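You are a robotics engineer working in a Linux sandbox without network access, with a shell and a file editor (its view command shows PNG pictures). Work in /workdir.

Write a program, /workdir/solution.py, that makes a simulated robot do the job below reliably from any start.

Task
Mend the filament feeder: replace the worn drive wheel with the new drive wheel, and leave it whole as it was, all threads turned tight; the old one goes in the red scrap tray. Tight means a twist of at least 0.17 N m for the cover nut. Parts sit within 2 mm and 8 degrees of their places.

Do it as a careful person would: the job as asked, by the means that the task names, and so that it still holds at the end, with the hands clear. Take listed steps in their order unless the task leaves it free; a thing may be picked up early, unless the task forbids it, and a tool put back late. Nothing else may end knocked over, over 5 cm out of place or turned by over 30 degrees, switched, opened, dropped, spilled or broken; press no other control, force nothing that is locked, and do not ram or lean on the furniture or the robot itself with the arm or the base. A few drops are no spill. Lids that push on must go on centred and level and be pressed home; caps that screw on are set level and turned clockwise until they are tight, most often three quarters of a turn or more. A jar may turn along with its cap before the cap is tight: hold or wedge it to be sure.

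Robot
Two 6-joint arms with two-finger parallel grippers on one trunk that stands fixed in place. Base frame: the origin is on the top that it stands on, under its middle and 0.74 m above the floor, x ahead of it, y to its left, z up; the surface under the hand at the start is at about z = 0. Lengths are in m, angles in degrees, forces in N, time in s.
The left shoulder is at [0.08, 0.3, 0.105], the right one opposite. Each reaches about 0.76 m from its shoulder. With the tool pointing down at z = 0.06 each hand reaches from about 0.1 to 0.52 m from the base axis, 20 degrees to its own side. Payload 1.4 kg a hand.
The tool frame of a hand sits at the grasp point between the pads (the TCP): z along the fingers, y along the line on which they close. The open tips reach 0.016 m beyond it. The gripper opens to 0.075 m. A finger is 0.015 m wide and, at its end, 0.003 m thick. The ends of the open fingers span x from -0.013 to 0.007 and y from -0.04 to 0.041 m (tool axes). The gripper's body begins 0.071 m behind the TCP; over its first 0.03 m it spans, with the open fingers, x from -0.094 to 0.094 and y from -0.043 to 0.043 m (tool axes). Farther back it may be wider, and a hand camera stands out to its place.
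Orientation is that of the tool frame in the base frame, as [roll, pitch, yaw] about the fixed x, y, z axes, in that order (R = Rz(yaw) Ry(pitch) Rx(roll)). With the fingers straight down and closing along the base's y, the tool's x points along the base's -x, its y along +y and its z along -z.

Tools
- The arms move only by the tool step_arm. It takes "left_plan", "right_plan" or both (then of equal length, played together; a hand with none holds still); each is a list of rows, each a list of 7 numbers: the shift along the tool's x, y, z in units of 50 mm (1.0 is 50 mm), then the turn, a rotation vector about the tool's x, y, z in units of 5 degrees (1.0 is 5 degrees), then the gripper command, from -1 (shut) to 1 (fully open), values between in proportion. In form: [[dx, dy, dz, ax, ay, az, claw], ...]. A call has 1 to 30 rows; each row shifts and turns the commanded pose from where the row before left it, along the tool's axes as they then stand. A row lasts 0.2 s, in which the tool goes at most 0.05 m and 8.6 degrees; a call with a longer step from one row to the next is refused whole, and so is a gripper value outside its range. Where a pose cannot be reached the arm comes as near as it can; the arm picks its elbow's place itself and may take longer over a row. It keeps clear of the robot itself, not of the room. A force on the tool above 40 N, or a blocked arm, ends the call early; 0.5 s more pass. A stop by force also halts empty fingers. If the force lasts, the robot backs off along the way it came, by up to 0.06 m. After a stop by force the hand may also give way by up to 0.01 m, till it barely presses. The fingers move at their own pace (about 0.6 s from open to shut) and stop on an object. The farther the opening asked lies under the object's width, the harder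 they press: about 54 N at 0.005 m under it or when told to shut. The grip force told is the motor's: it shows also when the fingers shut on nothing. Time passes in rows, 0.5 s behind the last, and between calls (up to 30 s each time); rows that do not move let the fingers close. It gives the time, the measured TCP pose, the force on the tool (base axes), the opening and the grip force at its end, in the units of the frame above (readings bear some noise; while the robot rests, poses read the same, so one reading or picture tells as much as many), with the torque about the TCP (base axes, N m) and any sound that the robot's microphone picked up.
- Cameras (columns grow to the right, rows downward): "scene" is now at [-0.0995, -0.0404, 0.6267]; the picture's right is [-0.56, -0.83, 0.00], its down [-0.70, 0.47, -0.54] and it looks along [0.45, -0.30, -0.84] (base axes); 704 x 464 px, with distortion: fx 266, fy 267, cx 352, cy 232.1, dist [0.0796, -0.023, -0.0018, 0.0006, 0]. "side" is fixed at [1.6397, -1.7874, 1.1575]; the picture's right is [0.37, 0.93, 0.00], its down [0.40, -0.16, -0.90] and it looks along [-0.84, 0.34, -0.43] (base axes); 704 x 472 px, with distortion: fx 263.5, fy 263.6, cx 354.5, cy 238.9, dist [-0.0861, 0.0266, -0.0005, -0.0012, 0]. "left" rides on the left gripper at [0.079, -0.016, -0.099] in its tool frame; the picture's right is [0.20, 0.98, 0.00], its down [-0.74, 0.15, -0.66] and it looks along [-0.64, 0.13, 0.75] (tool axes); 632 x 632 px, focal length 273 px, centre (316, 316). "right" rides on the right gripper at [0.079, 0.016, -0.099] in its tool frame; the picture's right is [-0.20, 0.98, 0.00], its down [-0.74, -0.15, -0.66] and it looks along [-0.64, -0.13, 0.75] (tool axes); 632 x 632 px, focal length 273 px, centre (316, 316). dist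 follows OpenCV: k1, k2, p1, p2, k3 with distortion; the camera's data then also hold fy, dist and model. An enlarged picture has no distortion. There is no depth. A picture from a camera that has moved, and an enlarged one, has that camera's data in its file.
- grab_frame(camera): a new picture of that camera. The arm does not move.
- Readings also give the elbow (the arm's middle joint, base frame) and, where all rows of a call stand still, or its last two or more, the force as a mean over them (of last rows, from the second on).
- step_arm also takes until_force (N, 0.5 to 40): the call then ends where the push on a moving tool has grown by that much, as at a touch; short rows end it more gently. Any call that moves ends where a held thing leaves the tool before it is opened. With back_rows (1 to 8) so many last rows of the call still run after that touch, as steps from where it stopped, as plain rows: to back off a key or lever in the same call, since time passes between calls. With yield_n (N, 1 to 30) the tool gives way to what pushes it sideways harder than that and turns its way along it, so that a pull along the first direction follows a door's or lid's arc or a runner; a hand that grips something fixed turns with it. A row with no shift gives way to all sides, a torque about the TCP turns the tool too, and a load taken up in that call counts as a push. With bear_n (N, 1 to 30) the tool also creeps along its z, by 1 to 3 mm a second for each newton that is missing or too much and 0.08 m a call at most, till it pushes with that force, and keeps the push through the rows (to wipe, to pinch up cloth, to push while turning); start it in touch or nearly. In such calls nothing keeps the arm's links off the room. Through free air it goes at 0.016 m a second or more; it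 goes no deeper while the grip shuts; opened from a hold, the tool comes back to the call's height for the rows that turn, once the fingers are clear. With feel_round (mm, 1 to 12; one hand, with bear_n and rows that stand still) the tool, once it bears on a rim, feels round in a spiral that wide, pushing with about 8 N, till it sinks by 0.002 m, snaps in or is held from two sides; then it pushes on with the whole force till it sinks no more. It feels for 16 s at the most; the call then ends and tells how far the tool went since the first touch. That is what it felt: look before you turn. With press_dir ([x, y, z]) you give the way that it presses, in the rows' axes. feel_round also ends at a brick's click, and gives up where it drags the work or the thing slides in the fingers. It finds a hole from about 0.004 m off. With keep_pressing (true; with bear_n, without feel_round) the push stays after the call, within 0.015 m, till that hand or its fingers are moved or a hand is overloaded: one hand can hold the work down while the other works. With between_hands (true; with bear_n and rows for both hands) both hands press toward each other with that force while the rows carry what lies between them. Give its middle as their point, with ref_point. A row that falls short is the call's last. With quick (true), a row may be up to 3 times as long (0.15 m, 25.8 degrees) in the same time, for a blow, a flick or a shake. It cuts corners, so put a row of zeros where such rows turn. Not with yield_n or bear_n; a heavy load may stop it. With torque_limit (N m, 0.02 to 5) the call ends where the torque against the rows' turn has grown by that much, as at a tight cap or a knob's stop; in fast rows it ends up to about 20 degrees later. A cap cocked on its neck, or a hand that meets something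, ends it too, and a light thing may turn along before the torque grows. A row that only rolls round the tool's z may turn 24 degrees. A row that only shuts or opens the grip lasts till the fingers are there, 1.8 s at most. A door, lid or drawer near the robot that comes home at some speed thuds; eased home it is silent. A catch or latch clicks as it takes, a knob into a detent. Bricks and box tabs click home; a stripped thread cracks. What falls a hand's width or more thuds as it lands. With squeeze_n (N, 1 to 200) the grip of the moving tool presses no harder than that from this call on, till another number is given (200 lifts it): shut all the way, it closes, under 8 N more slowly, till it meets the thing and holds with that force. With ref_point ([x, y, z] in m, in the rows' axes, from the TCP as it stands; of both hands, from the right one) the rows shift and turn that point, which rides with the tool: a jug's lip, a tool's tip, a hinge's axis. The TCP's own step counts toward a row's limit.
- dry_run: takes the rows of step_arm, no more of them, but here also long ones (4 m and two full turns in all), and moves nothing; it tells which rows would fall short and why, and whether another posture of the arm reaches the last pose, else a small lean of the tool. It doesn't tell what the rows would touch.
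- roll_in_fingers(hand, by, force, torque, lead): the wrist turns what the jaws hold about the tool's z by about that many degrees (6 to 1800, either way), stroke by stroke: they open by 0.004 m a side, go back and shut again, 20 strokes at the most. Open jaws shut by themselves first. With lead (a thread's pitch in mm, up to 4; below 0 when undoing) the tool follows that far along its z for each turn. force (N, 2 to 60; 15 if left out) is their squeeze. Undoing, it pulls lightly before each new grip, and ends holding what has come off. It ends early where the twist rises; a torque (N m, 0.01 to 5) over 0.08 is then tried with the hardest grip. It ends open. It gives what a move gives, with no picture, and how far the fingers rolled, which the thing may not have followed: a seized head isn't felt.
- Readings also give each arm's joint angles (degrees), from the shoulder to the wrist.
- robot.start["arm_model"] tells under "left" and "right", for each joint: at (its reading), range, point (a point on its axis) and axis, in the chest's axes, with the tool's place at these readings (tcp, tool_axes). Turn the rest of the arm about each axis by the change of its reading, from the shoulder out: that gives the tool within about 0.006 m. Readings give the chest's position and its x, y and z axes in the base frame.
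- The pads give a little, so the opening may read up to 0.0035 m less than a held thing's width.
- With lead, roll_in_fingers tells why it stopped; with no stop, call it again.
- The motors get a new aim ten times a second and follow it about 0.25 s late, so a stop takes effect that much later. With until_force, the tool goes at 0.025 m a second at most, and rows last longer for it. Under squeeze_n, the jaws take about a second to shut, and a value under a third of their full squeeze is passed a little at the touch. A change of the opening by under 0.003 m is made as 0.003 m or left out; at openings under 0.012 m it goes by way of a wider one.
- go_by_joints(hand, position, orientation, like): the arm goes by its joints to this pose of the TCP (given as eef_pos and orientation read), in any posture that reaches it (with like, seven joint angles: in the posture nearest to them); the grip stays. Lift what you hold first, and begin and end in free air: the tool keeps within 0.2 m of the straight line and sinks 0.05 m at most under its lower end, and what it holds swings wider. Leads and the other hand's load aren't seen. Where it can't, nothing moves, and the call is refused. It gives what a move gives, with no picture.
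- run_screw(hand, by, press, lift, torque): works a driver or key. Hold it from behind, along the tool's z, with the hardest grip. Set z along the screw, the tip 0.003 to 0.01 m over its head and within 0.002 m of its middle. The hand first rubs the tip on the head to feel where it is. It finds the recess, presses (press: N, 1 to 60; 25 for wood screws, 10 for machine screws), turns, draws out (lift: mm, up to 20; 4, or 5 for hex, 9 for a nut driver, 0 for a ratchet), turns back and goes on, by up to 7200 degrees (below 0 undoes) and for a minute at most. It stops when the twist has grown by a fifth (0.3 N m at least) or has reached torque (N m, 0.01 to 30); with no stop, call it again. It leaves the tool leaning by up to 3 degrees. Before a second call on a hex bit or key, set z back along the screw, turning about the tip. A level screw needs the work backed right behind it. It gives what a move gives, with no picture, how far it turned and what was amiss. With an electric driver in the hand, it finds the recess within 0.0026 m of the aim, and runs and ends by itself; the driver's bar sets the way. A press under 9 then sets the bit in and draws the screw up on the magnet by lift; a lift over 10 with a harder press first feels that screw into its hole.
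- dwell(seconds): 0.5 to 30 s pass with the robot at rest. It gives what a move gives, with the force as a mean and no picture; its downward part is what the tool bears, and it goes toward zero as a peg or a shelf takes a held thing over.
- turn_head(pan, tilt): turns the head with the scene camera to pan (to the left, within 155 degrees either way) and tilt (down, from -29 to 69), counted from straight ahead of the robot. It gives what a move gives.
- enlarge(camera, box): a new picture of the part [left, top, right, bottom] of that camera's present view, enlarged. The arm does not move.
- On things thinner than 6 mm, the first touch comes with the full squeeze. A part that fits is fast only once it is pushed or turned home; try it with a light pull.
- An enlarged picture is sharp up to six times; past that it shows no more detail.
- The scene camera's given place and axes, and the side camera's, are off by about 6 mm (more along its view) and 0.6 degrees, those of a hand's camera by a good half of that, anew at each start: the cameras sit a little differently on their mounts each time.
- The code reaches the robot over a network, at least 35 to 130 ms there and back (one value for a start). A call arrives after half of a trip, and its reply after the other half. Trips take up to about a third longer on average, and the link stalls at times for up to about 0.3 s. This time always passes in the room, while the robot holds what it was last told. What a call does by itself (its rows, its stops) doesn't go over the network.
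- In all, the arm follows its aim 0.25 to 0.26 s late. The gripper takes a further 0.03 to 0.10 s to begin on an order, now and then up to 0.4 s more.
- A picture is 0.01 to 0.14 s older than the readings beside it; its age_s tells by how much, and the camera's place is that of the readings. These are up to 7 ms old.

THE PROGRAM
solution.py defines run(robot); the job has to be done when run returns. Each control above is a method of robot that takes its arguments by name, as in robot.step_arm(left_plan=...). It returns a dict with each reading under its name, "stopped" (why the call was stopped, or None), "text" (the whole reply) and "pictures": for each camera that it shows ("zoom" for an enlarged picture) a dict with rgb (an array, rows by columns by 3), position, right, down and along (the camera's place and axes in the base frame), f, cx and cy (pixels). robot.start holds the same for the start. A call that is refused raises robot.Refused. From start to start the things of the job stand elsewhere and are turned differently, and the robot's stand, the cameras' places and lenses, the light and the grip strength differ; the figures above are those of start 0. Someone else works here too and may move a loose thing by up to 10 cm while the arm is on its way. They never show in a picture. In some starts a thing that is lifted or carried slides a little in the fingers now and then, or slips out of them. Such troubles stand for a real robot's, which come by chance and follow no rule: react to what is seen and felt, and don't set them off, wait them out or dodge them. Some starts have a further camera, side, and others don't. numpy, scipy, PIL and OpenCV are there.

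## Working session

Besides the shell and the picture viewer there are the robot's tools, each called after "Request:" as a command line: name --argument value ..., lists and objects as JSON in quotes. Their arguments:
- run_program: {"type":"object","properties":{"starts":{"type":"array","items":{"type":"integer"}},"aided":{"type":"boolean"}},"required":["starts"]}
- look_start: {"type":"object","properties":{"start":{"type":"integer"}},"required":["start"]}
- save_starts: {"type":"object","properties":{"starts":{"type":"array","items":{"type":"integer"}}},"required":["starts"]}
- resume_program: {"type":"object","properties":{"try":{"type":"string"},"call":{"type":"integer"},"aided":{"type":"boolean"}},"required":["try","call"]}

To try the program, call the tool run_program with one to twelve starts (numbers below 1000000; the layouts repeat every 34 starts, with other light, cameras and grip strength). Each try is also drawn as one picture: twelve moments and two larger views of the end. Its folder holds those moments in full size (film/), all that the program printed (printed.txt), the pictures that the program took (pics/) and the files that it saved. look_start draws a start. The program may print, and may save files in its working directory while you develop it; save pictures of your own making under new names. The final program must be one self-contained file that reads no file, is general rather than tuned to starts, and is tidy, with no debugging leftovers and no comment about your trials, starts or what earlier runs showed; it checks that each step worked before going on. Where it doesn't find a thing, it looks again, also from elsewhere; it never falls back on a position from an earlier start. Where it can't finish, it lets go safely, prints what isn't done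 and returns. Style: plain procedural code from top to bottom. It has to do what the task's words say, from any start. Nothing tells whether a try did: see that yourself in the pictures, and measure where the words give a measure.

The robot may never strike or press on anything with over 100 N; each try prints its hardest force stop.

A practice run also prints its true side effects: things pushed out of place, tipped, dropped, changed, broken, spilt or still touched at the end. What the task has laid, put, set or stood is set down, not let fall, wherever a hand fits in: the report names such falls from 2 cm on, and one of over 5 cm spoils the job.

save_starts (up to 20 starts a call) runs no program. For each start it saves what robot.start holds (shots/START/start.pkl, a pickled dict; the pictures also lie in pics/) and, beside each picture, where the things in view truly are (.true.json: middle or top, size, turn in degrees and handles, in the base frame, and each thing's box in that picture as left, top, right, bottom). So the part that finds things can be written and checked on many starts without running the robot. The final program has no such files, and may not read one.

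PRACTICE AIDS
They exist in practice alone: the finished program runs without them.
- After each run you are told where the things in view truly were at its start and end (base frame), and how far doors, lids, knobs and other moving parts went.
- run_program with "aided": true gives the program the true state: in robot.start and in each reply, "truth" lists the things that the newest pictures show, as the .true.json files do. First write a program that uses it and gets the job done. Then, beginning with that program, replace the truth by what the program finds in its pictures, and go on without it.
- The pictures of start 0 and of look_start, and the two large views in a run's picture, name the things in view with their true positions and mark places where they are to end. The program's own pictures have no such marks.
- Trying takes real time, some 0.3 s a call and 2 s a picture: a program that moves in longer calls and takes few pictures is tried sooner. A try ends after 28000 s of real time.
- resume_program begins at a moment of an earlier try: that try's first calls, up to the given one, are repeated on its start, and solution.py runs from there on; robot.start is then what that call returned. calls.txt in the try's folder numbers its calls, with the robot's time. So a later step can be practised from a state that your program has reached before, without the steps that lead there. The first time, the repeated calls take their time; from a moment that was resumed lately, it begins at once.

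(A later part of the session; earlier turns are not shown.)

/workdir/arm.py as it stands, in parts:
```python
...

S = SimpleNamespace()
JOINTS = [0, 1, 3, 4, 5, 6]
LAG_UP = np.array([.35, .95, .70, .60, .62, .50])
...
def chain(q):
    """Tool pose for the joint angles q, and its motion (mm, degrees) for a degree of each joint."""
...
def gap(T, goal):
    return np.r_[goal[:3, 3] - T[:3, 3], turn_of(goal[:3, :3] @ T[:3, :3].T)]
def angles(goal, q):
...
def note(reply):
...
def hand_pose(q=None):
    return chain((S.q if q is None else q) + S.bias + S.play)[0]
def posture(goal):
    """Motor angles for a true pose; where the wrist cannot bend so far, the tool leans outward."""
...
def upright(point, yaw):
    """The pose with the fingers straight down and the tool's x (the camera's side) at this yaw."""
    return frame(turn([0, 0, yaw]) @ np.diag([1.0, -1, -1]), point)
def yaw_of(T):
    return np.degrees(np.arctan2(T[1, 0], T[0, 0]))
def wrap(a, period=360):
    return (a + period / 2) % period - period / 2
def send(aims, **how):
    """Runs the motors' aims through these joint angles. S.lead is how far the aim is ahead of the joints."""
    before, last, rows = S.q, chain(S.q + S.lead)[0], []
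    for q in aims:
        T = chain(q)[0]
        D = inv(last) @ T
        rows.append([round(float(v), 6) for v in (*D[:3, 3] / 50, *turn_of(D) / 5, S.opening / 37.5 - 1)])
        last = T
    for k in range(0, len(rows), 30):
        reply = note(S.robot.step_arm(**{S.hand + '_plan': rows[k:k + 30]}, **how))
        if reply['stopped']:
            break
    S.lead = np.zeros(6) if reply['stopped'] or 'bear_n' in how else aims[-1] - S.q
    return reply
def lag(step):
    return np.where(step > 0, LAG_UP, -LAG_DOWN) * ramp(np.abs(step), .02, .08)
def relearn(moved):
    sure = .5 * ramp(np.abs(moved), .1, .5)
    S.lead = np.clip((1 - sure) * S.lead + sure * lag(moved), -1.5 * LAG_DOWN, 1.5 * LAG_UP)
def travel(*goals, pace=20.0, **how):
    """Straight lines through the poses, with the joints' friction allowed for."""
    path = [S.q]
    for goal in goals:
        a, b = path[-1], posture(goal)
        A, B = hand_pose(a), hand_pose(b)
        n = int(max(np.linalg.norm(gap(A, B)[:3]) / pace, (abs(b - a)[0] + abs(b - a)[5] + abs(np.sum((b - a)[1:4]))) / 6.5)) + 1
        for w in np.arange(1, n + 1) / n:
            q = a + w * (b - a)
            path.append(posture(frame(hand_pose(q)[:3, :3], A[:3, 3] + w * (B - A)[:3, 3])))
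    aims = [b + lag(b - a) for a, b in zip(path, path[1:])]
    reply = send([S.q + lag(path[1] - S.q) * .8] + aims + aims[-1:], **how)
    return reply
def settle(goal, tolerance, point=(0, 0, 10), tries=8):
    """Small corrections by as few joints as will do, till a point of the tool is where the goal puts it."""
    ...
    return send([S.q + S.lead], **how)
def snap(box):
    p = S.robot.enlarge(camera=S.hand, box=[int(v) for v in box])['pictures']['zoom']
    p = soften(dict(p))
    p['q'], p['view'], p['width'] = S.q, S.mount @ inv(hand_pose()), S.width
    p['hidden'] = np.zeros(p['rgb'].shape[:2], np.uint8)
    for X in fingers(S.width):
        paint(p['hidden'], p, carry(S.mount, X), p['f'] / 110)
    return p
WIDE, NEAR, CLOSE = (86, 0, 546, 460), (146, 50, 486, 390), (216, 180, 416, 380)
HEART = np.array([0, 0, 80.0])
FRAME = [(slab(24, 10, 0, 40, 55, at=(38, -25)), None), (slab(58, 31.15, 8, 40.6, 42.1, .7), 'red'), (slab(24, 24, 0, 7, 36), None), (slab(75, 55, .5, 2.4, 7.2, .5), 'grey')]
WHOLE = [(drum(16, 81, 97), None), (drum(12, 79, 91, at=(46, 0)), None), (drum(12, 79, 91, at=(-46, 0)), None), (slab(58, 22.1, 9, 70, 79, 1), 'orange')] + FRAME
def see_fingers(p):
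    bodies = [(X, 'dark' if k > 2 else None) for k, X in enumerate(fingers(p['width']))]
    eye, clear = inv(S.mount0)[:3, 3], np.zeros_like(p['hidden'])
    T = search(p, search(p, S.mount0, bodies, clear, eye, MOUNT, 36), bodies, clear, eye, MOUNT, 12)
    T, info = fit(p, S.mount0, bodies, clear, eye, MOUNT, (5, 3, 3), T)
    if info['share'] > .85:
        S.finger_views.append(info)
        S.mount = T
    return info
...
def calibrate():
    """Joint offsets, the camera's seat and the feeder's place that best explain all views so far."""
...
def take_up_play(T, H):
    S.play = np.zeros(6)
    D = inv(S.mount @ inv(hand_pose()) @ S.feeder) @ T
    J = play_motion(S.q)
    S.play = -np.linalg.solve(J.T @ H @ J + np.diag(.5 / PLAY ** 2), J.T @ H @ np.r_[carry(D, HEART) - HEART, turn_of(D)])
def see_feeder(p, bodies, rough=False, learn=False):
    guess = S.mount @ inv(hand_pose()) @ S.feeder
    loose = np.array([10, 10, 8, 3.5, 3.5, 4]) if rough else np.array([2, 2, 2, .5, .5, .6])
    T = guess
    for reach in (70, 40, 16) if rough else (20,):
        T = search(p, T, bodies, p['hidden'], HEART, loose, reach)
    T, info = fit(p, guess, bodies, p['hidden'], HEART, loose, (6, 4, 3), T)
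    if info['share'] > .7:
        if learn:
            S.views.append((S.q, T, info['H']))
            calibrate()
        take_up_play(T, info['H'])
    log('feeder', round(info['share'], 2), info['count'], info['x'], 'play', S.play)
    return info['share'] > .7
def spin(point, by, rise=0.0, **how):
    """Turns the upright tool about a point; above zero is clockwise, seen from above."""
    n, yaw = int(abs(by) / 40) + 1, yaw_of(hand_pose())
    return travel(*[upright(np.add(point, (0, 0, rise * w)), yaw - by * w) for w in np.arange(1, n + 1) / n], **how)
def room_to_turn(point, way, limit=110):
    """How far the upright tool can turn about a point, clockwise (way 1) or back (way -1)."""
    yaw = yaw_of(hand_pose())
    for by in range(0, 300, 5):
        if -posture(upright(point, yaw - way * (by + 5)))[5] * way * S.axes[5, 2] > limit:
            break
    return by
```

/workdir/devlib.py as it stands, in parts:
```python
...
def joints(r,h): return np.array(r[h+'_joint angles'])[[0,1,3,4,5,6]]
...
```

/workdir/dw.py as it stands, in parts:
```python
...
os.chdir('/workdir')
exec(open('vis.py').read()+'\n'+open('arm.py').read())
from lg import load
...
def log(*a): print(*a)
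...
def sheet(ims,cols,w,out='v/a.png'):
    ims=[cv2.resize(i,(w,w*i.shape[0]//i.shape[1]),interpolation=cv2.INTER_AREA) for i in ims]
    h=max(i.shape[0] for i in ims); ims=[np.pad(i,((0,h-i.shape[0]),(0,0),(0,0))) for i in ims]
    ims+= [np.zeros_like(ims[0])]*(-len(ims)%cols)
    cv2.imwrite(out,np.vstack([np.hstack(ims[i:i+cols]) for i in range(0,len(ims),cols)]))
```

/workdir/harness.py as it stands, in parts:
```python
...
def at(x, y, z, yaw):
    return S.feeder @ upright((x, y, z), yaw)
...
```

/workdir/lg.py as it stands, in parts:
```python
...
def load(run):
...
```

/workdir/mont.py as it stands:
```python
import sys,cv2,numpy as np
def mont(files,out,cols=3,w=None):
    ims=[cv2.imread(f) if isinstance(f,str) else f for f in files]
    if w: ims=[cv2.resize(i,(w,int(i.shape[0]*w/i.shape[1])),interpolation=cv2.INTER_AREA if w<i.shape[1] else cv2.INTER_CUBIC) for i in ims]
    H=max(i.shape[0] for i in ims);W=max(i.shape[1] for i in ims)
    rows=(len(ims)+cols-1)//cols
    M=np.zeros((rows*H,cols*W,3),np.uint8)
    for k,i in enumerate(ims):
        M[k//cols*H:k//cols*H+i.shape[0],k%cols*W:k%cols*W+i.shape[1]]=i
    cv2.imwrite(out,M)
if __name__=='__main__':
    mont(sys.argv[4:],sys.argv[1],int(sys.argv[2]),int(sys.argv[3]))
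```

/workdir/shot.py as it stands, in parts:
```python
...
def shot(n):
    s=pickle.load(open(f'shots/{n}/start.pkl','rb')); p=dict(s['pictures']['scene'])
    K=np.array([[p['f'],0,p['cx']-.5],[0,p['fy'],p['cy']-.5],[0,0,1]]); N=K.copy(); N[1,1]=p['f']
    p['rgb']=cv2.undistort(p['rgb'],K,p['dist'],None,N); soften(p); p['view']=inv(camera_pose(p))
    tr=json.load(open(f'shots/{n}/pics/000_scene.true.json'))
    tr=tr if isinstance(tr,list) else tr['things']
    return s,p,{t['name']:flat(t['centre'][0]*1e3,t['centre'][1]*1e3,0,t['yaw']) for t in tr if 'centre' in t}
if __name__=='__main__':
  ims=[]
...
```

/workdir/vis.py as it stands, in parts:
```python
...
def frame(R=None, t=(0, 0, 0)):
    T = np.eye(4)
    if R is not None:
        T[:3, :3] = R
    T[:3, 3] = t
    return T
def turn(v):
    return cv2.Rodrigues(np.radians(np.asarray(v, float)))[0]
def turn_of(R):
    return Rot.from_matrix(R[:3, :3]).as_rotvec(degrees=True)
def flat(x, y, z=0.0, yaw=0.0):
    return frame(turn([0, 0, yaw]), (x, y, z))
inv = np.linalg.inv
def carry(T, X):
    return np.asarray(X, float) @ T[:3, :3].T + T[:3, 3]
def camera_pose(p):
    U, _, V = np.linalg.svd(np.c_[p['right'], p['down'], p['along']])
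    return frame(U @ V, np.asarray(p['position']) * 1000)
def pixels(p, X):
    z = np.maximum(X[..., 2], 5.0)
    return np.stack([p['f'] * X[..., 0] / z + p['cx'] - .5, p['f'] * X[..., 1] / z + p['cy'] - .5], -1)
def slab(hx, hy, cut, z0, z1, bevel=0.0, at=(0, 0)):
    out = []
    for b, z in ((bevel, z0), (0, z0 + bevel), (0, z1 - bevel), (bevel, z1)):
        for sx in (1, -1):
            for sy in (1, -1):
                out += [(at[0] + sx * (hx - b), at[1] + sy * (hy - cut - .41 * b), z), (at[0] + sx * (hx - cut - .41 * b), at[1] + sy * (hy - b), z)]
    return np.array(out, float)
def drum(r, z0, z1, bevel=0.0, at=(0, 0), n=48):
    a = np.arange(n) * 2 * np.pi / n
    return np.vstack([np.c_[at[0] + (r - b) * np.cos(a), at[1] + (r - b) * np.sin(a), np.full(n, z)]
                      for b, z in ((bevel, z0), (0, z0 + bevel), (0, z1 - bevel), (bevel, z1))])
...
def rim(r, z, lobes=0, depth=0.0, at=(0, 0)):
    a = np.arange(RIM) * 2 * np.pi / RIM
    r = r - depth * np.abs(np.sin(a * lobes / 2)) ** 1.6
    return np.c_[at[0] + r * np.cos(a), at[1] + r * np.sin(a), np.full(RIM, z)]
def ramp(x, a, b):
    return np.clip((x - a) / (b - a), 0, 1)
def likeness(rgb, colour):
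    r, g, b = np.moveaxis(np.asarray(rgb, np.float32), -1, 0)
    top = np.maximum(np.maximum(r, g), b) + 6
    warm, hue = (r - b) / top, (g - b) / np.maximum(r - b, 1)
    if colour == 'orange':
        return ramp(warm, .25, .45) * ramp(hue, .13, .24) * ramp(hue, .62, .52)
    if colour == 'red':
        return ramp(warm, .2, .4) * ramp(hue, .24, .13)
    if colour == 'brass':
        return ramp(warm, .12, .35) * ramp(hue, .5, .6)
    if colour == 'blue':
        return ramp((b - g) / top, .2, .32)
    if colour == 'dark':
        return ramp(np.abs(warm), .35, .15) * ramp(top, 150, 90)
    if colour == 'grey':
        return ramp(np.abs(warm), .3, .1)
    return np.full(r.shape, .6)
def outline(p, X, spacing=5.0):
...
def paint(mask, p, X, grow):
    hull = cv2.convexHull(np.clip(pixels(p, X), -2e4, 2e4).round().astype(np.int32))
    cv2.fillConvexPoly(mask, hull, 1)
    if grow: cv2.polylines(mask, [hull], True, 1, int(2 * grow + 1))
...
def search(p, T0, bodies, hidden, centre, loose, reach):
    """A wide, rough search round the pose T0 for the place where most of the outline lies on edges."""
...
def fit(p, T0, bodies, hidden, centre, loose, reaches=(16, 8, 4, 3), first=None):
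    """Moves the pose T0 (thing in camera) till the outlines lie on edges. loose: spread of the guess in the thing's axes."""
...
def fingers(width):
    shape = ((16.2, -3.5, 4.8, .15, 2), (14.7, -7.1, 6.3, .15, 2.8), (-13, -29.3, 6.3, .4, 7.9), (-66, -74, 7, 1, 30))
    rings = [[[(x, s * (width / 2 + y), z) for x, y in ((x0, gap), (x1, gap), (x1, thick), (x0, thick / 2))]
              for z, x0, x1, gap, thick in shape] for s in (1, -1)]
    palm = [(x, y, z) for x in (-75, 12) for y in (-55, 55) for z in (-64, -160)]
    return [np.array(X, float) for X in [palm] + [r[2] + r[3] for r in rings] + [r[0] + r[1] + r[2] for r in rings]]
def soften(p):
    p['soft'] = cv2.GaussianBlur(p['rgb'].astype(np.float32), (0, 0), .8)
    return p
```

View /workdir/v/a.png

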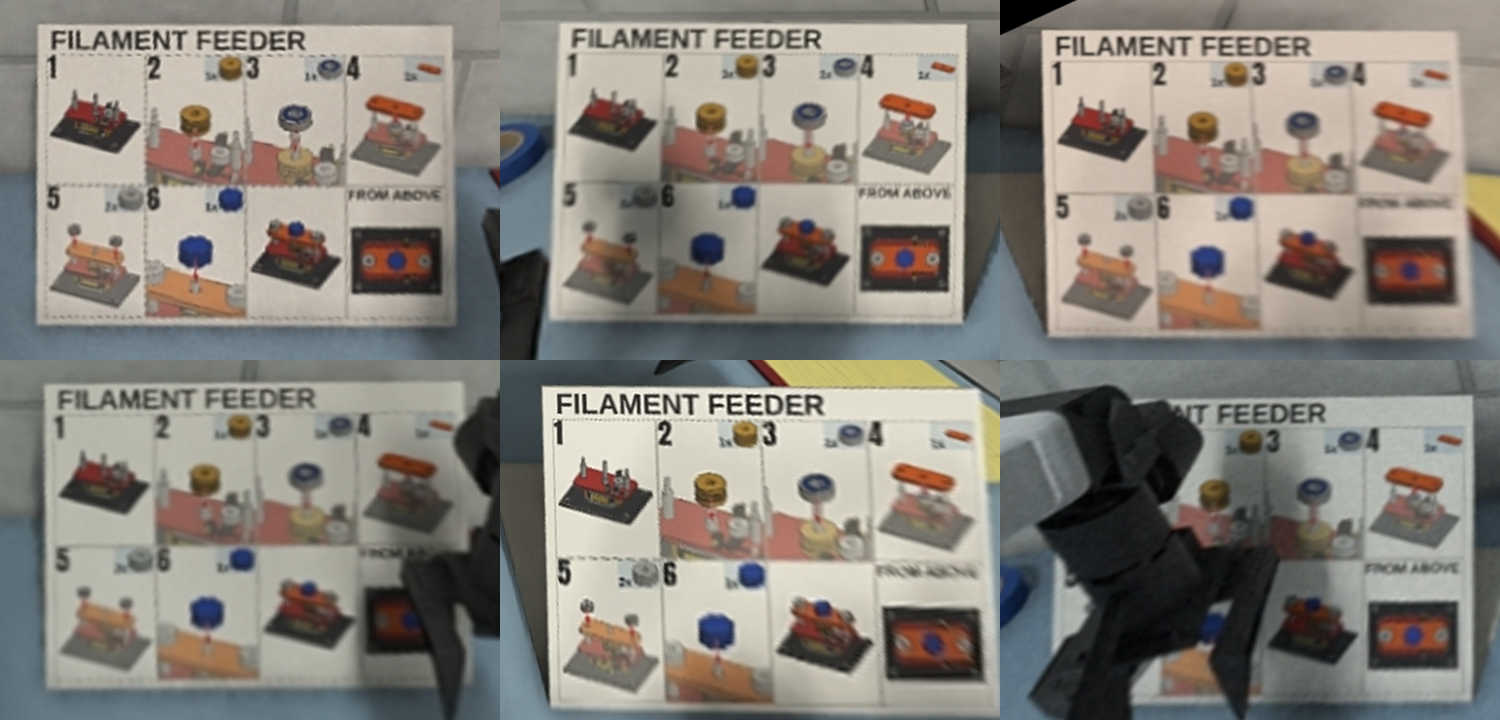

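```bash
cd /workdir && cat > scene.py <<'EOF'
def grid(xs, ys, zs):
    return np.array(list(itertools.product(xs, ys, zs)), float)
def ground(p, uv, z):
    """The points at the height z that these pixels look at."""
    C = inv(p['view'])
    ray = np.c_[(np.asarray(uv) + .5 - (p['cx'], p['cy'])) / p['f'], np.ones(len(uv))] @ C[:3, :3].T
    return C[:3, 3] + ray * (z - C[2, 3]) / np.minimum(ray[:, 2:], -1e-3)
def sample(p, image, X, outside=0.0):
    u, v = np.moveaxis(np.rint(pixels(p, carry(p['view'], X))).astype(int), -1, 0)
    i, j = np.clip(v, 0, image.shape[0] - 1), np.clip(u, 0, image.shape[1] - 1)
    return np.where((i == v) & (j == u) & (p['hidden'][i, j] == 0), image[i, j], outside)
def shade(p, colour):
    if colour not in p:
        p[colour] = likeness(p['soft'], colour)
    return p[colour]
def tint_of(p, X):
    """Gains for red, green and blue that give the bench top, seen at most of these points, its own colour."""
    rgb = np.array([sample(p, p['soft'][..., k], X, np.nan) for k in range(3)]).T + 2
    tint = np.log(BENCH) - np.nanmedian(np.log(rgb / rgb.mean(1)[:, None]), 0)
    return np.exp(np.clip(np.nan_to_num(tint - tint.mean()), -.2, .2)).astype(np.float32)
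BENCH = (118, 135, 147)
def match(p, marks, yaws):
    """The pose on the bench at which a thing's marks, as (colour, points), best show their colours."""
    colour, (key, *_) = marks[0]
    uv = np.argwhere((shade(p, colour) > .4) & (p['hidden'] == 0))[:, ::-1]
    spots = ground(p, uv, key[2])
    spots = np.unique(np.rint(spots[np.hypot(spots[:, 0], spots[:, 1]) < 900] / (4, 4, 1)), axis=0) * (4, 4, 1)
    best = 0, None
    for yaw in yaws if len(spots) else ():
        R = turn([0, 0, yaw])
        origins, score = spots - R @ key, np.ones(len(spots))
        for colour, X in marks:
            score *= sample(p, shade(p, colour), origins[:, None] + X @ R.T, .4).mean(1)
            origins, score = origins[score > best[0]], score[score > best[0]]
        if len(score):
            best = score.max(), frame(R, origins[score.argmax()])
    return best[1], best[0] ** (1 / len(marks))
def border(hx, hy, z):
    return np.vstack([grid(np.linspace(-.8, .8, 7) * hx, (-hy, hy), [z]), grid((-hx, hx), np.linspace(-.8, .8, 5) * hy, [z])])
EASEL = frame(turn([62, 0, 0]))
FEEDER_MARKS = [('blue', grid((0, -8, 8), (0, -8, 8), [97])), ('orange', grid((-42, -32, -22, 22, 32, 42), (-17, 17), [79])),
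                ('grey', border(70, 50, 7)), ('bench', border(90, 70, 0))]
TRAY_MARKS = [('red', np.vstack([grid([0], [0], [3]), border(50, 32, 3)])), ('red', border(71, 51, 30)), ('bench', border(92, 72, 18))]
LEAFLET_MARKS = [('vivid', carry(EASEL, [(45, 92, 0), (-55, 78, 0), (145, 70, 0), (-150, 220, 0), (-55, 210, 0), (145, 222, 0)])),
                 ('paper', carry(EASEL, grid((-160, -70, 20, 70), (128, 255), [0]))),
                 ('paper', carry(EASEL, grid((-200, -120, 10, 50, 90, 130, 170, 200), [16], [0]))), ('bench', grid(range(-200, 201, 40), [-14], [0]))]
EOF
python3 - <<'EOF'
s=open('/workdir/vis.py').read()
s=s.replace("""    return np.full(r.shape, .6)""","""    if colour == 'bench':
        return ramp(warm, -.06, -.12) * ramp((b - g) / top, .24, .17)
    if colour == 'paper':
        return ramp(warm, -.06, 0) * ramp(warm, .3, .2) * ramp(top, 70, 110)
    if colour == 'vivid':
        return ramp(np.abs(warm), .35, .55)
    return np.full(r.shape, .6)""")
open('/workdir/vis.py','w').write(s)
s=open('/workdir/dw.py').read()
s=s.replace("open('arm.py').read())","open('arm.py').read()+'\\n'+open('scene.py').read())")
open('/workdir/dw.py','w').write(s)
s=open('/workdir/shot.py').read()
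open('/workdir/shot.py','w').write(s[:s.index("if __name__")].replace("soften(p);","soften(p); p['hidden']=np.zeros(p['rgb'].shape[:2],np.uint8);"))
EOF
cat > t8.py <<'EOF'
exec(open('shot.py').read())
import time
for n in range(34):
    s,p,t=shot(n); t0=time.time()
    g=tint_of(p,grid(range(100,400,10),range(-250,250,10),[0])); p['soft']*=g
    out=[]
    for name,M,yaws,off,per in (('feeder cover',FEEDER_MARKS,range(0,180,4),np.eye(4),180),('red scrap tray',TRAY_MARKS,range(0,180,6),np.eye(4),180),('leaflet',LEAFLET_MARKS,range(0,360,2),flat(0,-96),360)):
        T,sc=match(p,M,yaws)
        if T is None: out.append('none'); continue
        D=inv(t[name]@off)@T
        out.append(f'{sc:.2f} ({D[0,3]:4.0f} {D[1,3]:4.0f} {wrap(yaw_of(D),per):3.0f})')
    print(n,' | '.join(out),round(time.time()-t0,1))
EOF
python3 t8.py
```

```text
0 0.85 (  -8    3  -4) | 0.74 ( -19   -2   1) | 0.98 (  -8    9   2) 0.5
1 0.91 (   5    5  -1) | 0.68 (   2    7  -1) | 0.97 (   5    9   1) 0.4
2 0.86 (   7  -13  -1) | 0.96 (  27   12   3) | 0.42 ( 157  -79 -55) 0.3
3 0.86 (  18   -4   1) | 1.00 (  12    0  -3) | 0.93 (  20  -13   0) 0.4
4 0.85 (   2   -5   3) | 0.75 ( -12   -1   1) | 0.97 (  -3   -6   1) 0.5
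5 0.82 (  -1   10   0) | 0.99 (   6   -7  -3) | 0.61 (  99  229 165) 0.3
6 0.90 (   0   -1   0) | 0.81 (  -4   -5   5) | 0.95 ( -12   -1   1) 0.4
7 0.87 (  -2  -10   0) | 1.00 (  -2    7  -5) | 0.99 (   9  -14   1) 0.5
8 0.81 (   9   -6 -11) | 0.81 (   4   -0   9) | 0.94 (   7   -4   3) 0.4
9 0.89 (  -1    5  -1) | 0.53 ( -46   -5  -6) | 0.97 (  -2    8   2) 0.5
10 0.87 (   7    3   0) | 1.00 (   5    3   4) | 0.95 (  15    1   1) 0.6
11 0.91 (   2   -5   2) | 0.83 (   4   -3   2) | 0.95 (   0   -1   2) 0.5
12 0.73 ( -13   -7   0) | 0.96 (  24   -9  -2) | 0.38 ( -44   77 -157) 0.3
13 0.81 (   7    7   2) | 0.97 (   2    9  -1) | 0.97 (  14   -0   1) 0.6
14 0.83 ( -18   -4   2) | 0.98 ( -14   -2   3) | 0.96 ( -22    6   1) 0.5
15 0.84 (   5  -11   6) | 1.00 (   5   -5   2) | 0.93 (   8  -24   0) 0.5
16 0.85 (   1    3  -1) | 0.86 (  -7    3  -2) | 0.99 (  -1    2   2) 0.5
17 0.87 ( -13    0  -5) | 0.58 ( -34    5  72) | 0.97 (  -6   -8   1) 0.4
18 0.87 (   9   -4   0) | 0.60 ( -17   20  85) | 0.99 (   6   -3   3) 0.5
19 0.92 (  -4   -0   3) | 0.71 ( -17   -5  -4) | 0.97 (  -3   -4   2) 0.5
20 0.92 ( -10   -2   1) | 0.65 ( -14   -3   0) | 0.98 (  -9    2   1) 0.3
21 0.86 (   4    5   2) | 1.00 (  -2    3   4) | 0.99 (   6    2   0) 0.5
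22 0.93 (   4   10   2) | 0.94 (  15    6   0) | 0.98 (   8   16   2) 0.3
23 0.86 (   9    3   0) | 1.00 (   6    1   2) | 0.96 (  11   -4   0) 0.5
24 0.88 (  -1    8  -4) | 1.00 (   1   15  -2) | 0.55 ( 350  314 -78) 0.3
25 0.86 (  12  -10   0) | 1.00 (  11  -15  -2) | 0.73 (  37  -20  -1) 0.6
26 0.89 (   4    6   4) | 1.00 (   9    4  -1) | 0.99 (   1    7   0) 0.4
27 0.80 (  -1    0  -7) | 0.96 (  -7   -4  -3) | 1.00 ( -10    4   0) 0.4
28 0.82 (  -0   -2   3) | 0.37 ( -56 -208 -43) | 0.90 (   4   -8  -1) 0.3
29 0.83 (  -8    2  -3) | 0.77 ( -24    7   0) | 0.97 ( -16   11   0) 0.3
30 0.87 (  -4    9   2) | 0.83 (   6    1  -1) | 0.97 (  -3    8   2) 0.5
31 0.94 (   4    9  -1) | 0.99 (  16   -1  -1) | 0.94 (  -3   10   3) 0.4
32 0.91 (   1   -1   2) | 0.77 (  15    3  -3) | 0.95 (  -2   -3   1) 0.3
33 0.89 (  13    0   2) | 0.98 (  13   -3   1) | 0.91 (   7    9   2) 0.5
```

```bash
cd /workdir && cp arm.py arm_old.py && python3 - <<'EOF'
s=open('arm.py').read()
i=s.index('def snap(box)')
s=s[:i]
i=s.index('def send('); j=s.index('def lag(')
s=s[:i]+'''def send(aims, **how):
    """Runs the motors' aims through these joint angles. S.lead is how far the aim is ahead of the joints."""
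    last, rows = S.q + S.lead, []
    for aim in aims:
        step = gap(chain(last)[0], chain(aim)[0])
        n = int(max(np.linalg.norm(step[:3]) / 45, np.linalg.norm(step[3:]) / 8) / (2.8 if how.get('quick') else 1)) + 1
        poses = [chain(q)[0] for q in np.linspace(last, aim, n + 1)]
        for D in (inv(A) @ B for A, B in zip(poses, poses[1:])):
            rows.append([round(float(v), 6) for v in (*D[:3, 3] / 50, *turn_of(D) / 5, S.opening / 37.5 - 1)])
        last = aim
    for k in range(0, len(rows), 30):
        stop = note(S.robot.step_arm(**{S.hand + '_plan': rows[k:k + 30]}, **how))['stopped']
        if stop:
            break
    S.lead = np.zeros(6) if stop else last - S.q
    if S.held and S.opening == 0 and S.width < S.held.width - 5:
        part, S.held = S.held, None
        part.pose, part.state = hand_pose() @ part.grasp, 'lost'
        raise Trouble(f'the {part.name} left the fingers')
    if stop and not {'until_force', 'torque_limit'} & set(how):
        raise Trouble('the hand met something')
    return bool(stop)
'''+s[j:]
s=s.replace("def travel(*goals, pace=20.0, **how):","def travel(*goals, pace=20.0, swing=6.5, **how):").replace("/ 6.5)) + 1","/ swing)) + 1")
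s=s.replace("""    reply = send([S.q + lag(path[1] - S.q) * .8] + aims + aims[-1:], **how)
    return reply
""","""    return send([S.q + lag(path[1] - S.q) * .8] + aims + aims[-1:], **how)
""")
s=s.replace("S = SimpleNamespace()\n","S = SimpleNamespace(held=None, hand=None)\nclass Trouble(Exception):\n    pass\n")
s+='''def spin(point, by, rise=0.0, **how):
    """Turns the upright tool about a point; above zero is clockwise, seen from above."""
    n, yaw = int(abs(by) / 40) + 1, yaw_of(hand_pose())
    return travel(*[upright(np.add(point, (0, 0, rise * w)), yaw - by * w) for w in np.arange(1, n + 1) / n], **how)
def room_to_turn(point, way, limit=110):
    """How far the upright tool can turn about a point, clockwise (way 1) or back (way -1)."""
    yaw = yaw_of(hand_pose())
    for by in range(0, 300, 5):
        if -posture(upright(point, yaw - way * (by + 5)))[5] * way * S.axes[5, 2] > limit:
            break
    return by
def raised(T, by):
    return flat(0, 0, by) @ T
'''
open('arm.py','w').write(s)
o=open('arm_old.py').read()
i=o.index('def see_fingers('); j=o.index('def see_feeder(')
open('calib.py','w').write("HEART = np.array([0, 0, 80.0])\n"+o[i:j])
EOF
cat > see.py <<'EOF'
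def part(name, kind, width, height, seat, entry, bite, lobes, model):
    """A part's frame stands in the middle of its underside; bite is how far the fingers reach down over it on the feeder."""
    body = slab(58, 22, 9, 0, 9) if kind == 'cover' else drum(width / 2 + .3, 0, height, n=16)
    return SimpleNamespace(name=name, kind=kind, width=width, height=height, seat=flat(*seat), entry=entry, bite=bite, lobes=lobes,
                           model=model, body=body, middle=np.array([0, 0, height / 2]), state='fitted', pose=None, grasp=None)
def list_parts():
    nut = [(rim(3.35, 12), 'any'), (rim(11.9, 11.7, 18, .6), 'any'), (drum(12, 3, 12), None), (rim(12, .3, 18, .6), 'any')]
    knob = [(drum(13, 2, 15), None), (rim(16.7, 15, 8, 1.8), 'blue'), (drum(16.7, 6, 15), None), (rim(16.7, .6, 8, 1.8), 'blue')]
    S.knob = part('feed knob', 'knob', 32, 16, (0, 0, 81), 91, 13, 8, knob)
    S.nuts = [part('cover nut', 'nut', 24, 12, (x, 0, 79), 86.3, 9.5, 18, nut) for x in (-46, 46)]
    S.cover = part('cover', 'cover', 44, 9, (0, 0, 70), 91, 8.5, 0, [(slab(58, 22.1, 9, 0, 9, 1), 'orange')])
    S.bearing = part('bearing', 'bearing', 28, 9, (0, 0, 60), 91, 7.5, 0, [(rim(6.4, 9), 'any'), (rim(11.2, 9), 'blue'), (drum(14, 0, 9, .6), 'any')])
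    S.worn = part('worn wheel', 'wheel', 30, 18, (0, 0, 42), 91, 10, 0, [(rim(4.35, 18), 'any'), (drum(15, 0, 18, .6), 'any')])
    S.new = part('new wheel', 'wheel', 30, 18, (0, 0, 42), 91, 7, 0, [(rim(4.35, 18), 'any'), (drum(15, 0, 18, .6), 'brass')])
    S.new.state = 'lost'
    S.parts = [S.knob, *S.nuts, S.cover, S.bearing, S.worn, S.new]
PINS = [drum(4, 42, 91, n=8)] + [drum(r, 42, z, at=(x, 0), n=8) for x in (-46, 46) for r, z in ((3, 86.3), (5.3, 70))]
GEAR = [slab(24, 9, 0, 42, 53, at=(40, -21)), slab(4, 9, 0, 42, 56, at=(15, -27)), slab(4, 9, 0, 42, 56, at=(15, 27)),
        slab(6, 26, 0, 42, 50, at=(27, 0)), drum(10, 42, 58, at=(26.5, 0), n=8)]
FRAME = [(X, None) for X in PINS + GEAR] + [(slab(58, 31.15, 8, 40.6, 42.1, .7), 'red'), (slab(24, 24, 0, 7, 36), None), (slab(75, 55, .5, 2.4, 7.2, .5), 'grey')]
WHOLE, WIDE, NEAR, CLOSE = (0, 0, 632, 632), (86, 0, 546, 460), (146, 50, 486, 390), (216, 180, 416, 380)
def tool_of(reply, hand):
    return frame(Rot.from_euler('xyz', reply[hand + '_orientation'], degrees=True).as_matrix(), np.array(reply[hand + '_eef_pos']) * 1000)
def pose_of(part):
    return hand_pose() @ part.grasp if part is S.held else S.feeder @ part.seat if part.state == 'fitted' else part.pose
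def picture(camera, box):
    reply = S.robot.enlarge(camera=camera, box=[int(v) for v in box])
    p = soften(dict(reply['pictures']['zoom']))
    p['hidden'] = np.zeros(p['rgb'].shape[:2], np.uint8)
    if camera == 'scene':
        p['view'] = inv(S.scene_shift @ camera_pose(p))
        cube = grid((-1, 1), (-1, 1), (-1, 1))
        for hand in ('left', 'right'):
            tool = tool_of(reply, hand)
            shoulder, elbow, wrist = S.shoulders[hand], np.array(reply[hand + '_elbow']) * 1000, carry(tool, (-44, 0, -240))
            for a, b in ((shoulder * (1, 1, 0), shoulder), (shoulder, elbow), (elbow + (0, 0, 50), wrist), (wrist, carry(tool, (-35, 0, -90)))):
                paint(p['hidden'], p, carry(inv(camera_pose(p)), np.vstack([a + 36 * cube, b + 36 * cube])), 0)
            for X in fingers(reply[hand + '_grip_width'] * 1000):
                paint(p['hidden'], p, carry(inv(camera_pose(p)) @ tool, X), p['f'] / 100)
        around = grid(range(100, 400, 10), range(-250, 250, 10), [0])
    else:
        p['view'], p['width'] = S.mount @ inv(hand_pose()), S.width
        for X in fingers(S.width):
            paint(p['hidden'], p, carry(S.mount, X), p['f'] / 110)
        around = carry(S.feeder, np.vstack([border(90 + d, 70 + d, 0) for d in range(0, 80, 10)]))
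    if camera not in S.tint:
        S.tint[camera] = tint_of(p, around)
    p['soft'] *= S.tint[camera]
    return p
def snap(box):
    return picture(S.hand, box)
def overview():
    height, width = S.start['pictures']['scene']['rgb'].shape[:2]
    return picture('scene', (0, 0, width, height))
def see_feeder(p, rough=False, learn=False):
    """Fits the feeder's outline, which tells where the hand truly is."""
    bodies = [(carry(inv(S.feeder) @ pose_of(q), q.body), None) for q in S.parts if q is S.held or q.state != 'lost' and q is not S.cover]
    if S.cover is not S.held and S.cover.state != 'lost':
        bodies.append((carry(inv(S.feeder) @ pose_of(S.cover), S.cover.model[0][0]), 'orange' if S.cover.state == 'fitted' else None))
    bodies += FRAME
    guess = T = S.mount @ inv(hand_pose()) @ S.feeder
    loose = np.array([10, 10, 8, 3.5, 3.5, 4]) if rough else np.array([2, 2, 2, .5, .5, .6])
    for reach in (70, 40, 16) if rough else (20,):
        T = search(p, T, bodies, p['hidden'], HEART, loose, reach)
    T, info = fit(p, guess, bodies, p['hidden'], HEART, loose, (6, 4, 3), T)
    good = info['share'] > .65 and info['count'] > 60
    if good:
        if learn:
            S.views.append((S.q, T, info['H']))
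            calibrate()
        take_up_play(T, info['H'])
        p['view'] = S.mount @ inv(hand_pose())
    log('feeder', info['share'], info['count'], info.get('x'), 'play', S.play)
    return good
def see_part(p, part, guess, loose, hidden=None):
    """The part's pose near a guess, and the share of its outline that is seen there."""
    hidden = p['hidden'] if hidden is None else hidden
    guess, loose = p['view'] @ guess, np.array(loose, float)
    if part.kind != 'cover':
        loose[5] = 45 / part.lobes if part.lobes else .01
    best = guess, dict(share=0, count=0)
    for phase in np.array([0, 1, -1, 2, -2]) * 72 / part.lobes if part.lobes else [0]:
        start = T = guess @ flat(0, 0, 0, phase)
        reach = int(3 * max(*loose[:3], loose[5] * (part.kind == 'cover')) * p['f'] / max(guess[2, 3], 50)) + 4
        for reach in (min(reach, 160), 24) if reach > 36 else (reach,):
            T = search(p, T, part.model, hidden, part.middle, loose, reach)
        T, info = fit(p, start, part.model, hidden, part.middle, loose, (5, 4, 3), T)
        if info['count'] > 25 and info['share'] > best[1]['share']:
            best = T, info
    log('see', part.name, best[1]['share'], best[1]['count'], best[1].get('x'))
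    return inv(p['view']) @ best[0], best[1]['share']
def see_held():
    """Measures how the part sits in the fingers."""
    part = S.held
    p = snap(NEAR if part.kind == 'cover' else CLOSE)
    for loose, least in (((.8, .8, .8, 1.2, 1.2, 1), .8), ((3, 3, 3, 6, 6, 1), .6)):
        pose, share = see_part(p, part, pose_of(part), loose)
        if share > least:
            part.grasp = inv(hand_pose()) @ pose
            break
    log('held', carry(part.grasp, part.middle), np.degrees(part.grasp[:2, 2]), S.width)
    return p
EOF
cat > plan.py <<'EOF'
CRUISE = 122.0
def block(T, X):
    low, high = np.min(X, 0), np.max(X, 0)
    return inv(T @ frame(t=(low + high) / 2)), (high - low) / 2
def obstacles(but=None):
    out = [block(S.feeder, X) for X in PINS + GEAR + [slab(75, 55, 0, 0, 7.3), slab(58, 31, 0, 7, 42)]]
    out += [block(pose_of(q), q.body) for q in S.parts if q is not but and q is not S.held and q.state != 'lost']
    if S.tray is not None:
        out += [block(S.tray, [(x * 75, y * 55, 0), (x * 68 - y * 75, y * 48 - x * 55, 30), (x * 68 + y * 75, y * 48 + x * 55, 30)])
                for x, y in ((1, 0), (-1, 0), (0, 1), (0, -1))]
    if S.leaflet is not None:
        out.append(block(S.leaflet @ EASEL, [(-235, -20, -170), (235, 310, 12)]))
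    out += [block(flat(*at[:2]), X) for at in S.shoulders.values() for X in (slab(45, 45, 0, 0, 140), slab(38, 102, 0, 0, 12))]
    out.append(block(flat(*POLE), slab(32, 32, 0, 0, 600)))
    out.append(block(tool_of(S.start, 'left' if S.hand == 'right' else 'right'), slab(110, 70, 0, -300, 25)))
    return out
POLE = (35, 0)
def distance(X, blocks):
    """How far each point lies outside the nearest block."""
    out = np.full(X.shape[:-1], 1e3)
    for T, half in blocks:
        d = np.abs(carry(T, X)) - half
        out = np.minimum(out, np.linalg.norm(np.maximum(d, 0), axis=-1) + np.minimum(d.max(-1), 0))
    return out
def envelope(opening):
    """Points on the outside of the fingers, the gripper's body, the camera and the wrist."""
    out = [(x, side * (opening / 2 + y), z) for z in (16, 10, 4, -3, -12, -22, -33, -44, -55, -66) for side in (1, -1)
           for x in np.linspace(-7 - (16 - z) * .9, 6.5, 5) for y in (0, np.interp(-z, (-16, 13, 66), (3, 8, 30)))]
    out += [(x, y, z) for x in range(-94, 95, 47) for y in (-45, 0, 45) for z in (-71, -101, -125)]
    out += [(x - 44, y, z) for x, y, z in drum(45, -260, -160, n=8)]
    return np.array(out, float)
def clearance(T, X, blocks):
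    """The room round these points of the tool on a straight way down to the pose T."""
    return distance(carry(T, X) + np.array([0, 12, 30, 60])[:, None, None] * (0, 0, 1), blocks).min()
def strain(T):
    """Zero for a pose that the arm takes with ease, large for one that it cannot take."""
    q = posture(T)
    miss = np.abs(gap(hand_pose(q), T)).max()
    margin = np.minimum(q - S.range[:, 0], S.range[:, 1] - q)
    return 10 * miss + 20 * max(0, 6 - margin[[0, 1, 4, 5]].min()) + max(0, 25 - margin[2]) + abs(q[5]) / 60
def go_over(goal):
    """Up to a safe height, across by the clearest of a few ways, and down to the goal."""
    here = hand_pose()
    way = gap(here, goal)
    if np.linalg.norm(way[:2]) < 4 and np.linalg.norm(way[3:]) < 5:
        return travel(goal)
    a, b = (raised(T, max(0, CRUISE - T[2, 3])) for T in (here, goal))
    X, blocks, ways = envelope(S.width), obstacles(), []
    inward = (a[:3, 3] + b[:3, 3]) / 2 * (0, 0, 1) + S.feeder[:3, 3]
    for between in ([], [frame(b[:3, :3], a[:3, 3])], [frame(a[:3, :3], b[:3, 3])], [frame(a[:3, :3], inward), frame(b[:3, :3], inward)]):
        stops = [a, *between, b]
        poses = [frame(hand_pose(q)[:3, :3], t) for A, B in zip(stops, stops[1:])
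                 for q, t in zip(np.linspace(posture(A), posture(B), 12), np.linspace(A[:3, 3], B[:3, 3], 12))]
        ways.append((min(distance(np.array([carry(T, X[X[:, 2] < -20]) for T in poses]), blocks).min(), 25) - len(between), stops))
    stops = max(ways, key=lambda w: w[0])[1]
    travel(stops[0], stops[0], *stops[1:], b, goal)
def tilt_of(T):
    return np.degrees(np.arccos(np.clip(T[2, 2], -1, 1)))
def grasp_for(part, pose, opening, blocks, step=10):
    """The best hand pose for a part that stands upright, and its cost."""
    yaws = (0, 180) if part.kind == 'cover' else range(0, 360, step)
    X, options = envelope(opening), []
    middle = carry(pose, part.middle)
    for lean in (0, 12, -12, 24, -24):
        for yaw in yaws:
            T = upright(middle, yaw_of(pose) + yaw) @ frame(turn([0, lean, 0]))
            T = T @ frame(t=(0, 0, (carry(T, X)[:, 2].min() - middle[2] + part.height * .44) / -T[2, 2]))
            room = clearance(T, X, blocks)
            options.append((abs(lean) / 2 + max(0, 20 - room) * .4 + max(0, 6 - room) * 4, T))
    best = 1e9, None
    for cost, T in sorted(options, key=lambda o: o[0]):
        if cost < best[0]:
            best = min(best, (cost + strain(T), T), key=lambda o: o[0])
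    return best[1], best[0]
def free_spot(part):
    """A bare place on the bench near the feeder where the hand has room, as a pose of the part."""
    p = overview()
    blocks = obstacles(part)
    known = [carry(S.feeder, slab(90, 70, 0, 0, 0))] + [at + slab(38, 100, 0, 0, 0) for at in S.shoulders.values()]
    known += [carry(T, X) for T, X in ((S.tray, slab(75, 55, 0, 0, 0)), (S.leaflet, slab(200, 0, 0, 0, 0))) if T is not None]
    bench = cv2.convexHull(np.vstack(known)[:, :2].astype(np.float32))
    patch = grid(range(-66, 67, 11), range(-30, 31, 10), [0]) if part.kind == 'cover' else grid(range(-24, 25, 8), range(-24, 25, 8), [0])
    options = []
    for spot in carry(S.feeder, grid(range(-264, 265, 12), range(-264, 265, 12), [0])):
        off_bench = max(0, 25 - cv2.pointPolygonTest(bench, (float(spot[0]), float(spot[1])), True))
        reach = np.linalg.norm((spot - S.shoulders[S.hand])[:2])
        if off_bench < 60 and 160 < reach < 430 and all(np.linalg.norm(spot - other) > 30 for other in S.taken):
            for yaw in (0, 45, 90, 135) if part.kind == 'cover' else [0]:
                options.append((np.linalg.norm(spot - pose_of(part)[:3, 3] * (1, 1, 0)) / 10 + off_bench + max(0, abs(reach - 290) - 70) / 5,
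                                flat(*spot, yaw_of(S.feeder) + yaw)))
    patches = np.array([carry(T, patch) for _, T in options])
    costs = np.array([c for c, _ in options]) + 120 * (1 - sample(p, shade(p, 'bench'), patches, .85).mean(1))
    costs += 1.5 * np.maximum(0, 22 - distance(patches + (0, 0, 3), blocks).min(1))
    best = 1e9, None
    for k in np.argsort(costs)[:60]:
        if costs[k] < best[0] - 2:
            best = min(best, (costs[k] + grasp_for(part, options[k][1], part.width + 16, blocks, 30)[1], options[k][1]), key=lambda o: o[0])
    log('spot', part.name, best[0], carry(inv(S.feeder), best[1][:3, 3]))
    return best[1]
EOF
python3 - <<'EOF'
exec(open('/workdir/shot.py').read())
ims=[]
for n in (25,7,8):
    s,p,t=shot(n)
    g=np.stack(np.meshgrid(np.arange(250,-150,-1),np.arange(420,-420,-1),indexing='ij'),-1); X=np.concatenate([g,0*g[...,:1]],-1)
    im=cv2.remap(p['rgb'][...,::-1].copy(),pixels(p,carry(p['view'],X)).astype(np.float32),None,cv2.INTER_CUBIC)
    for x in range(-100,250,50):
        for y in range(-400,401,50): cv2.circle(im,(420-y,250-x),2 if (x or y) else 4,(0,255,0),-1)
    ims.append(im)
s=pickle.load(open('/workdir/shots/0/start.pkl','rb')); im=s['pictures']['side']['rgb'][150:300,200:515,::-1]; ims.append(cv2.resize(im,(840,400),interpolation=cv2.INTER_CUBIC))
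sheet(ims,2,700)
EOF
```

```text
(no output)
```

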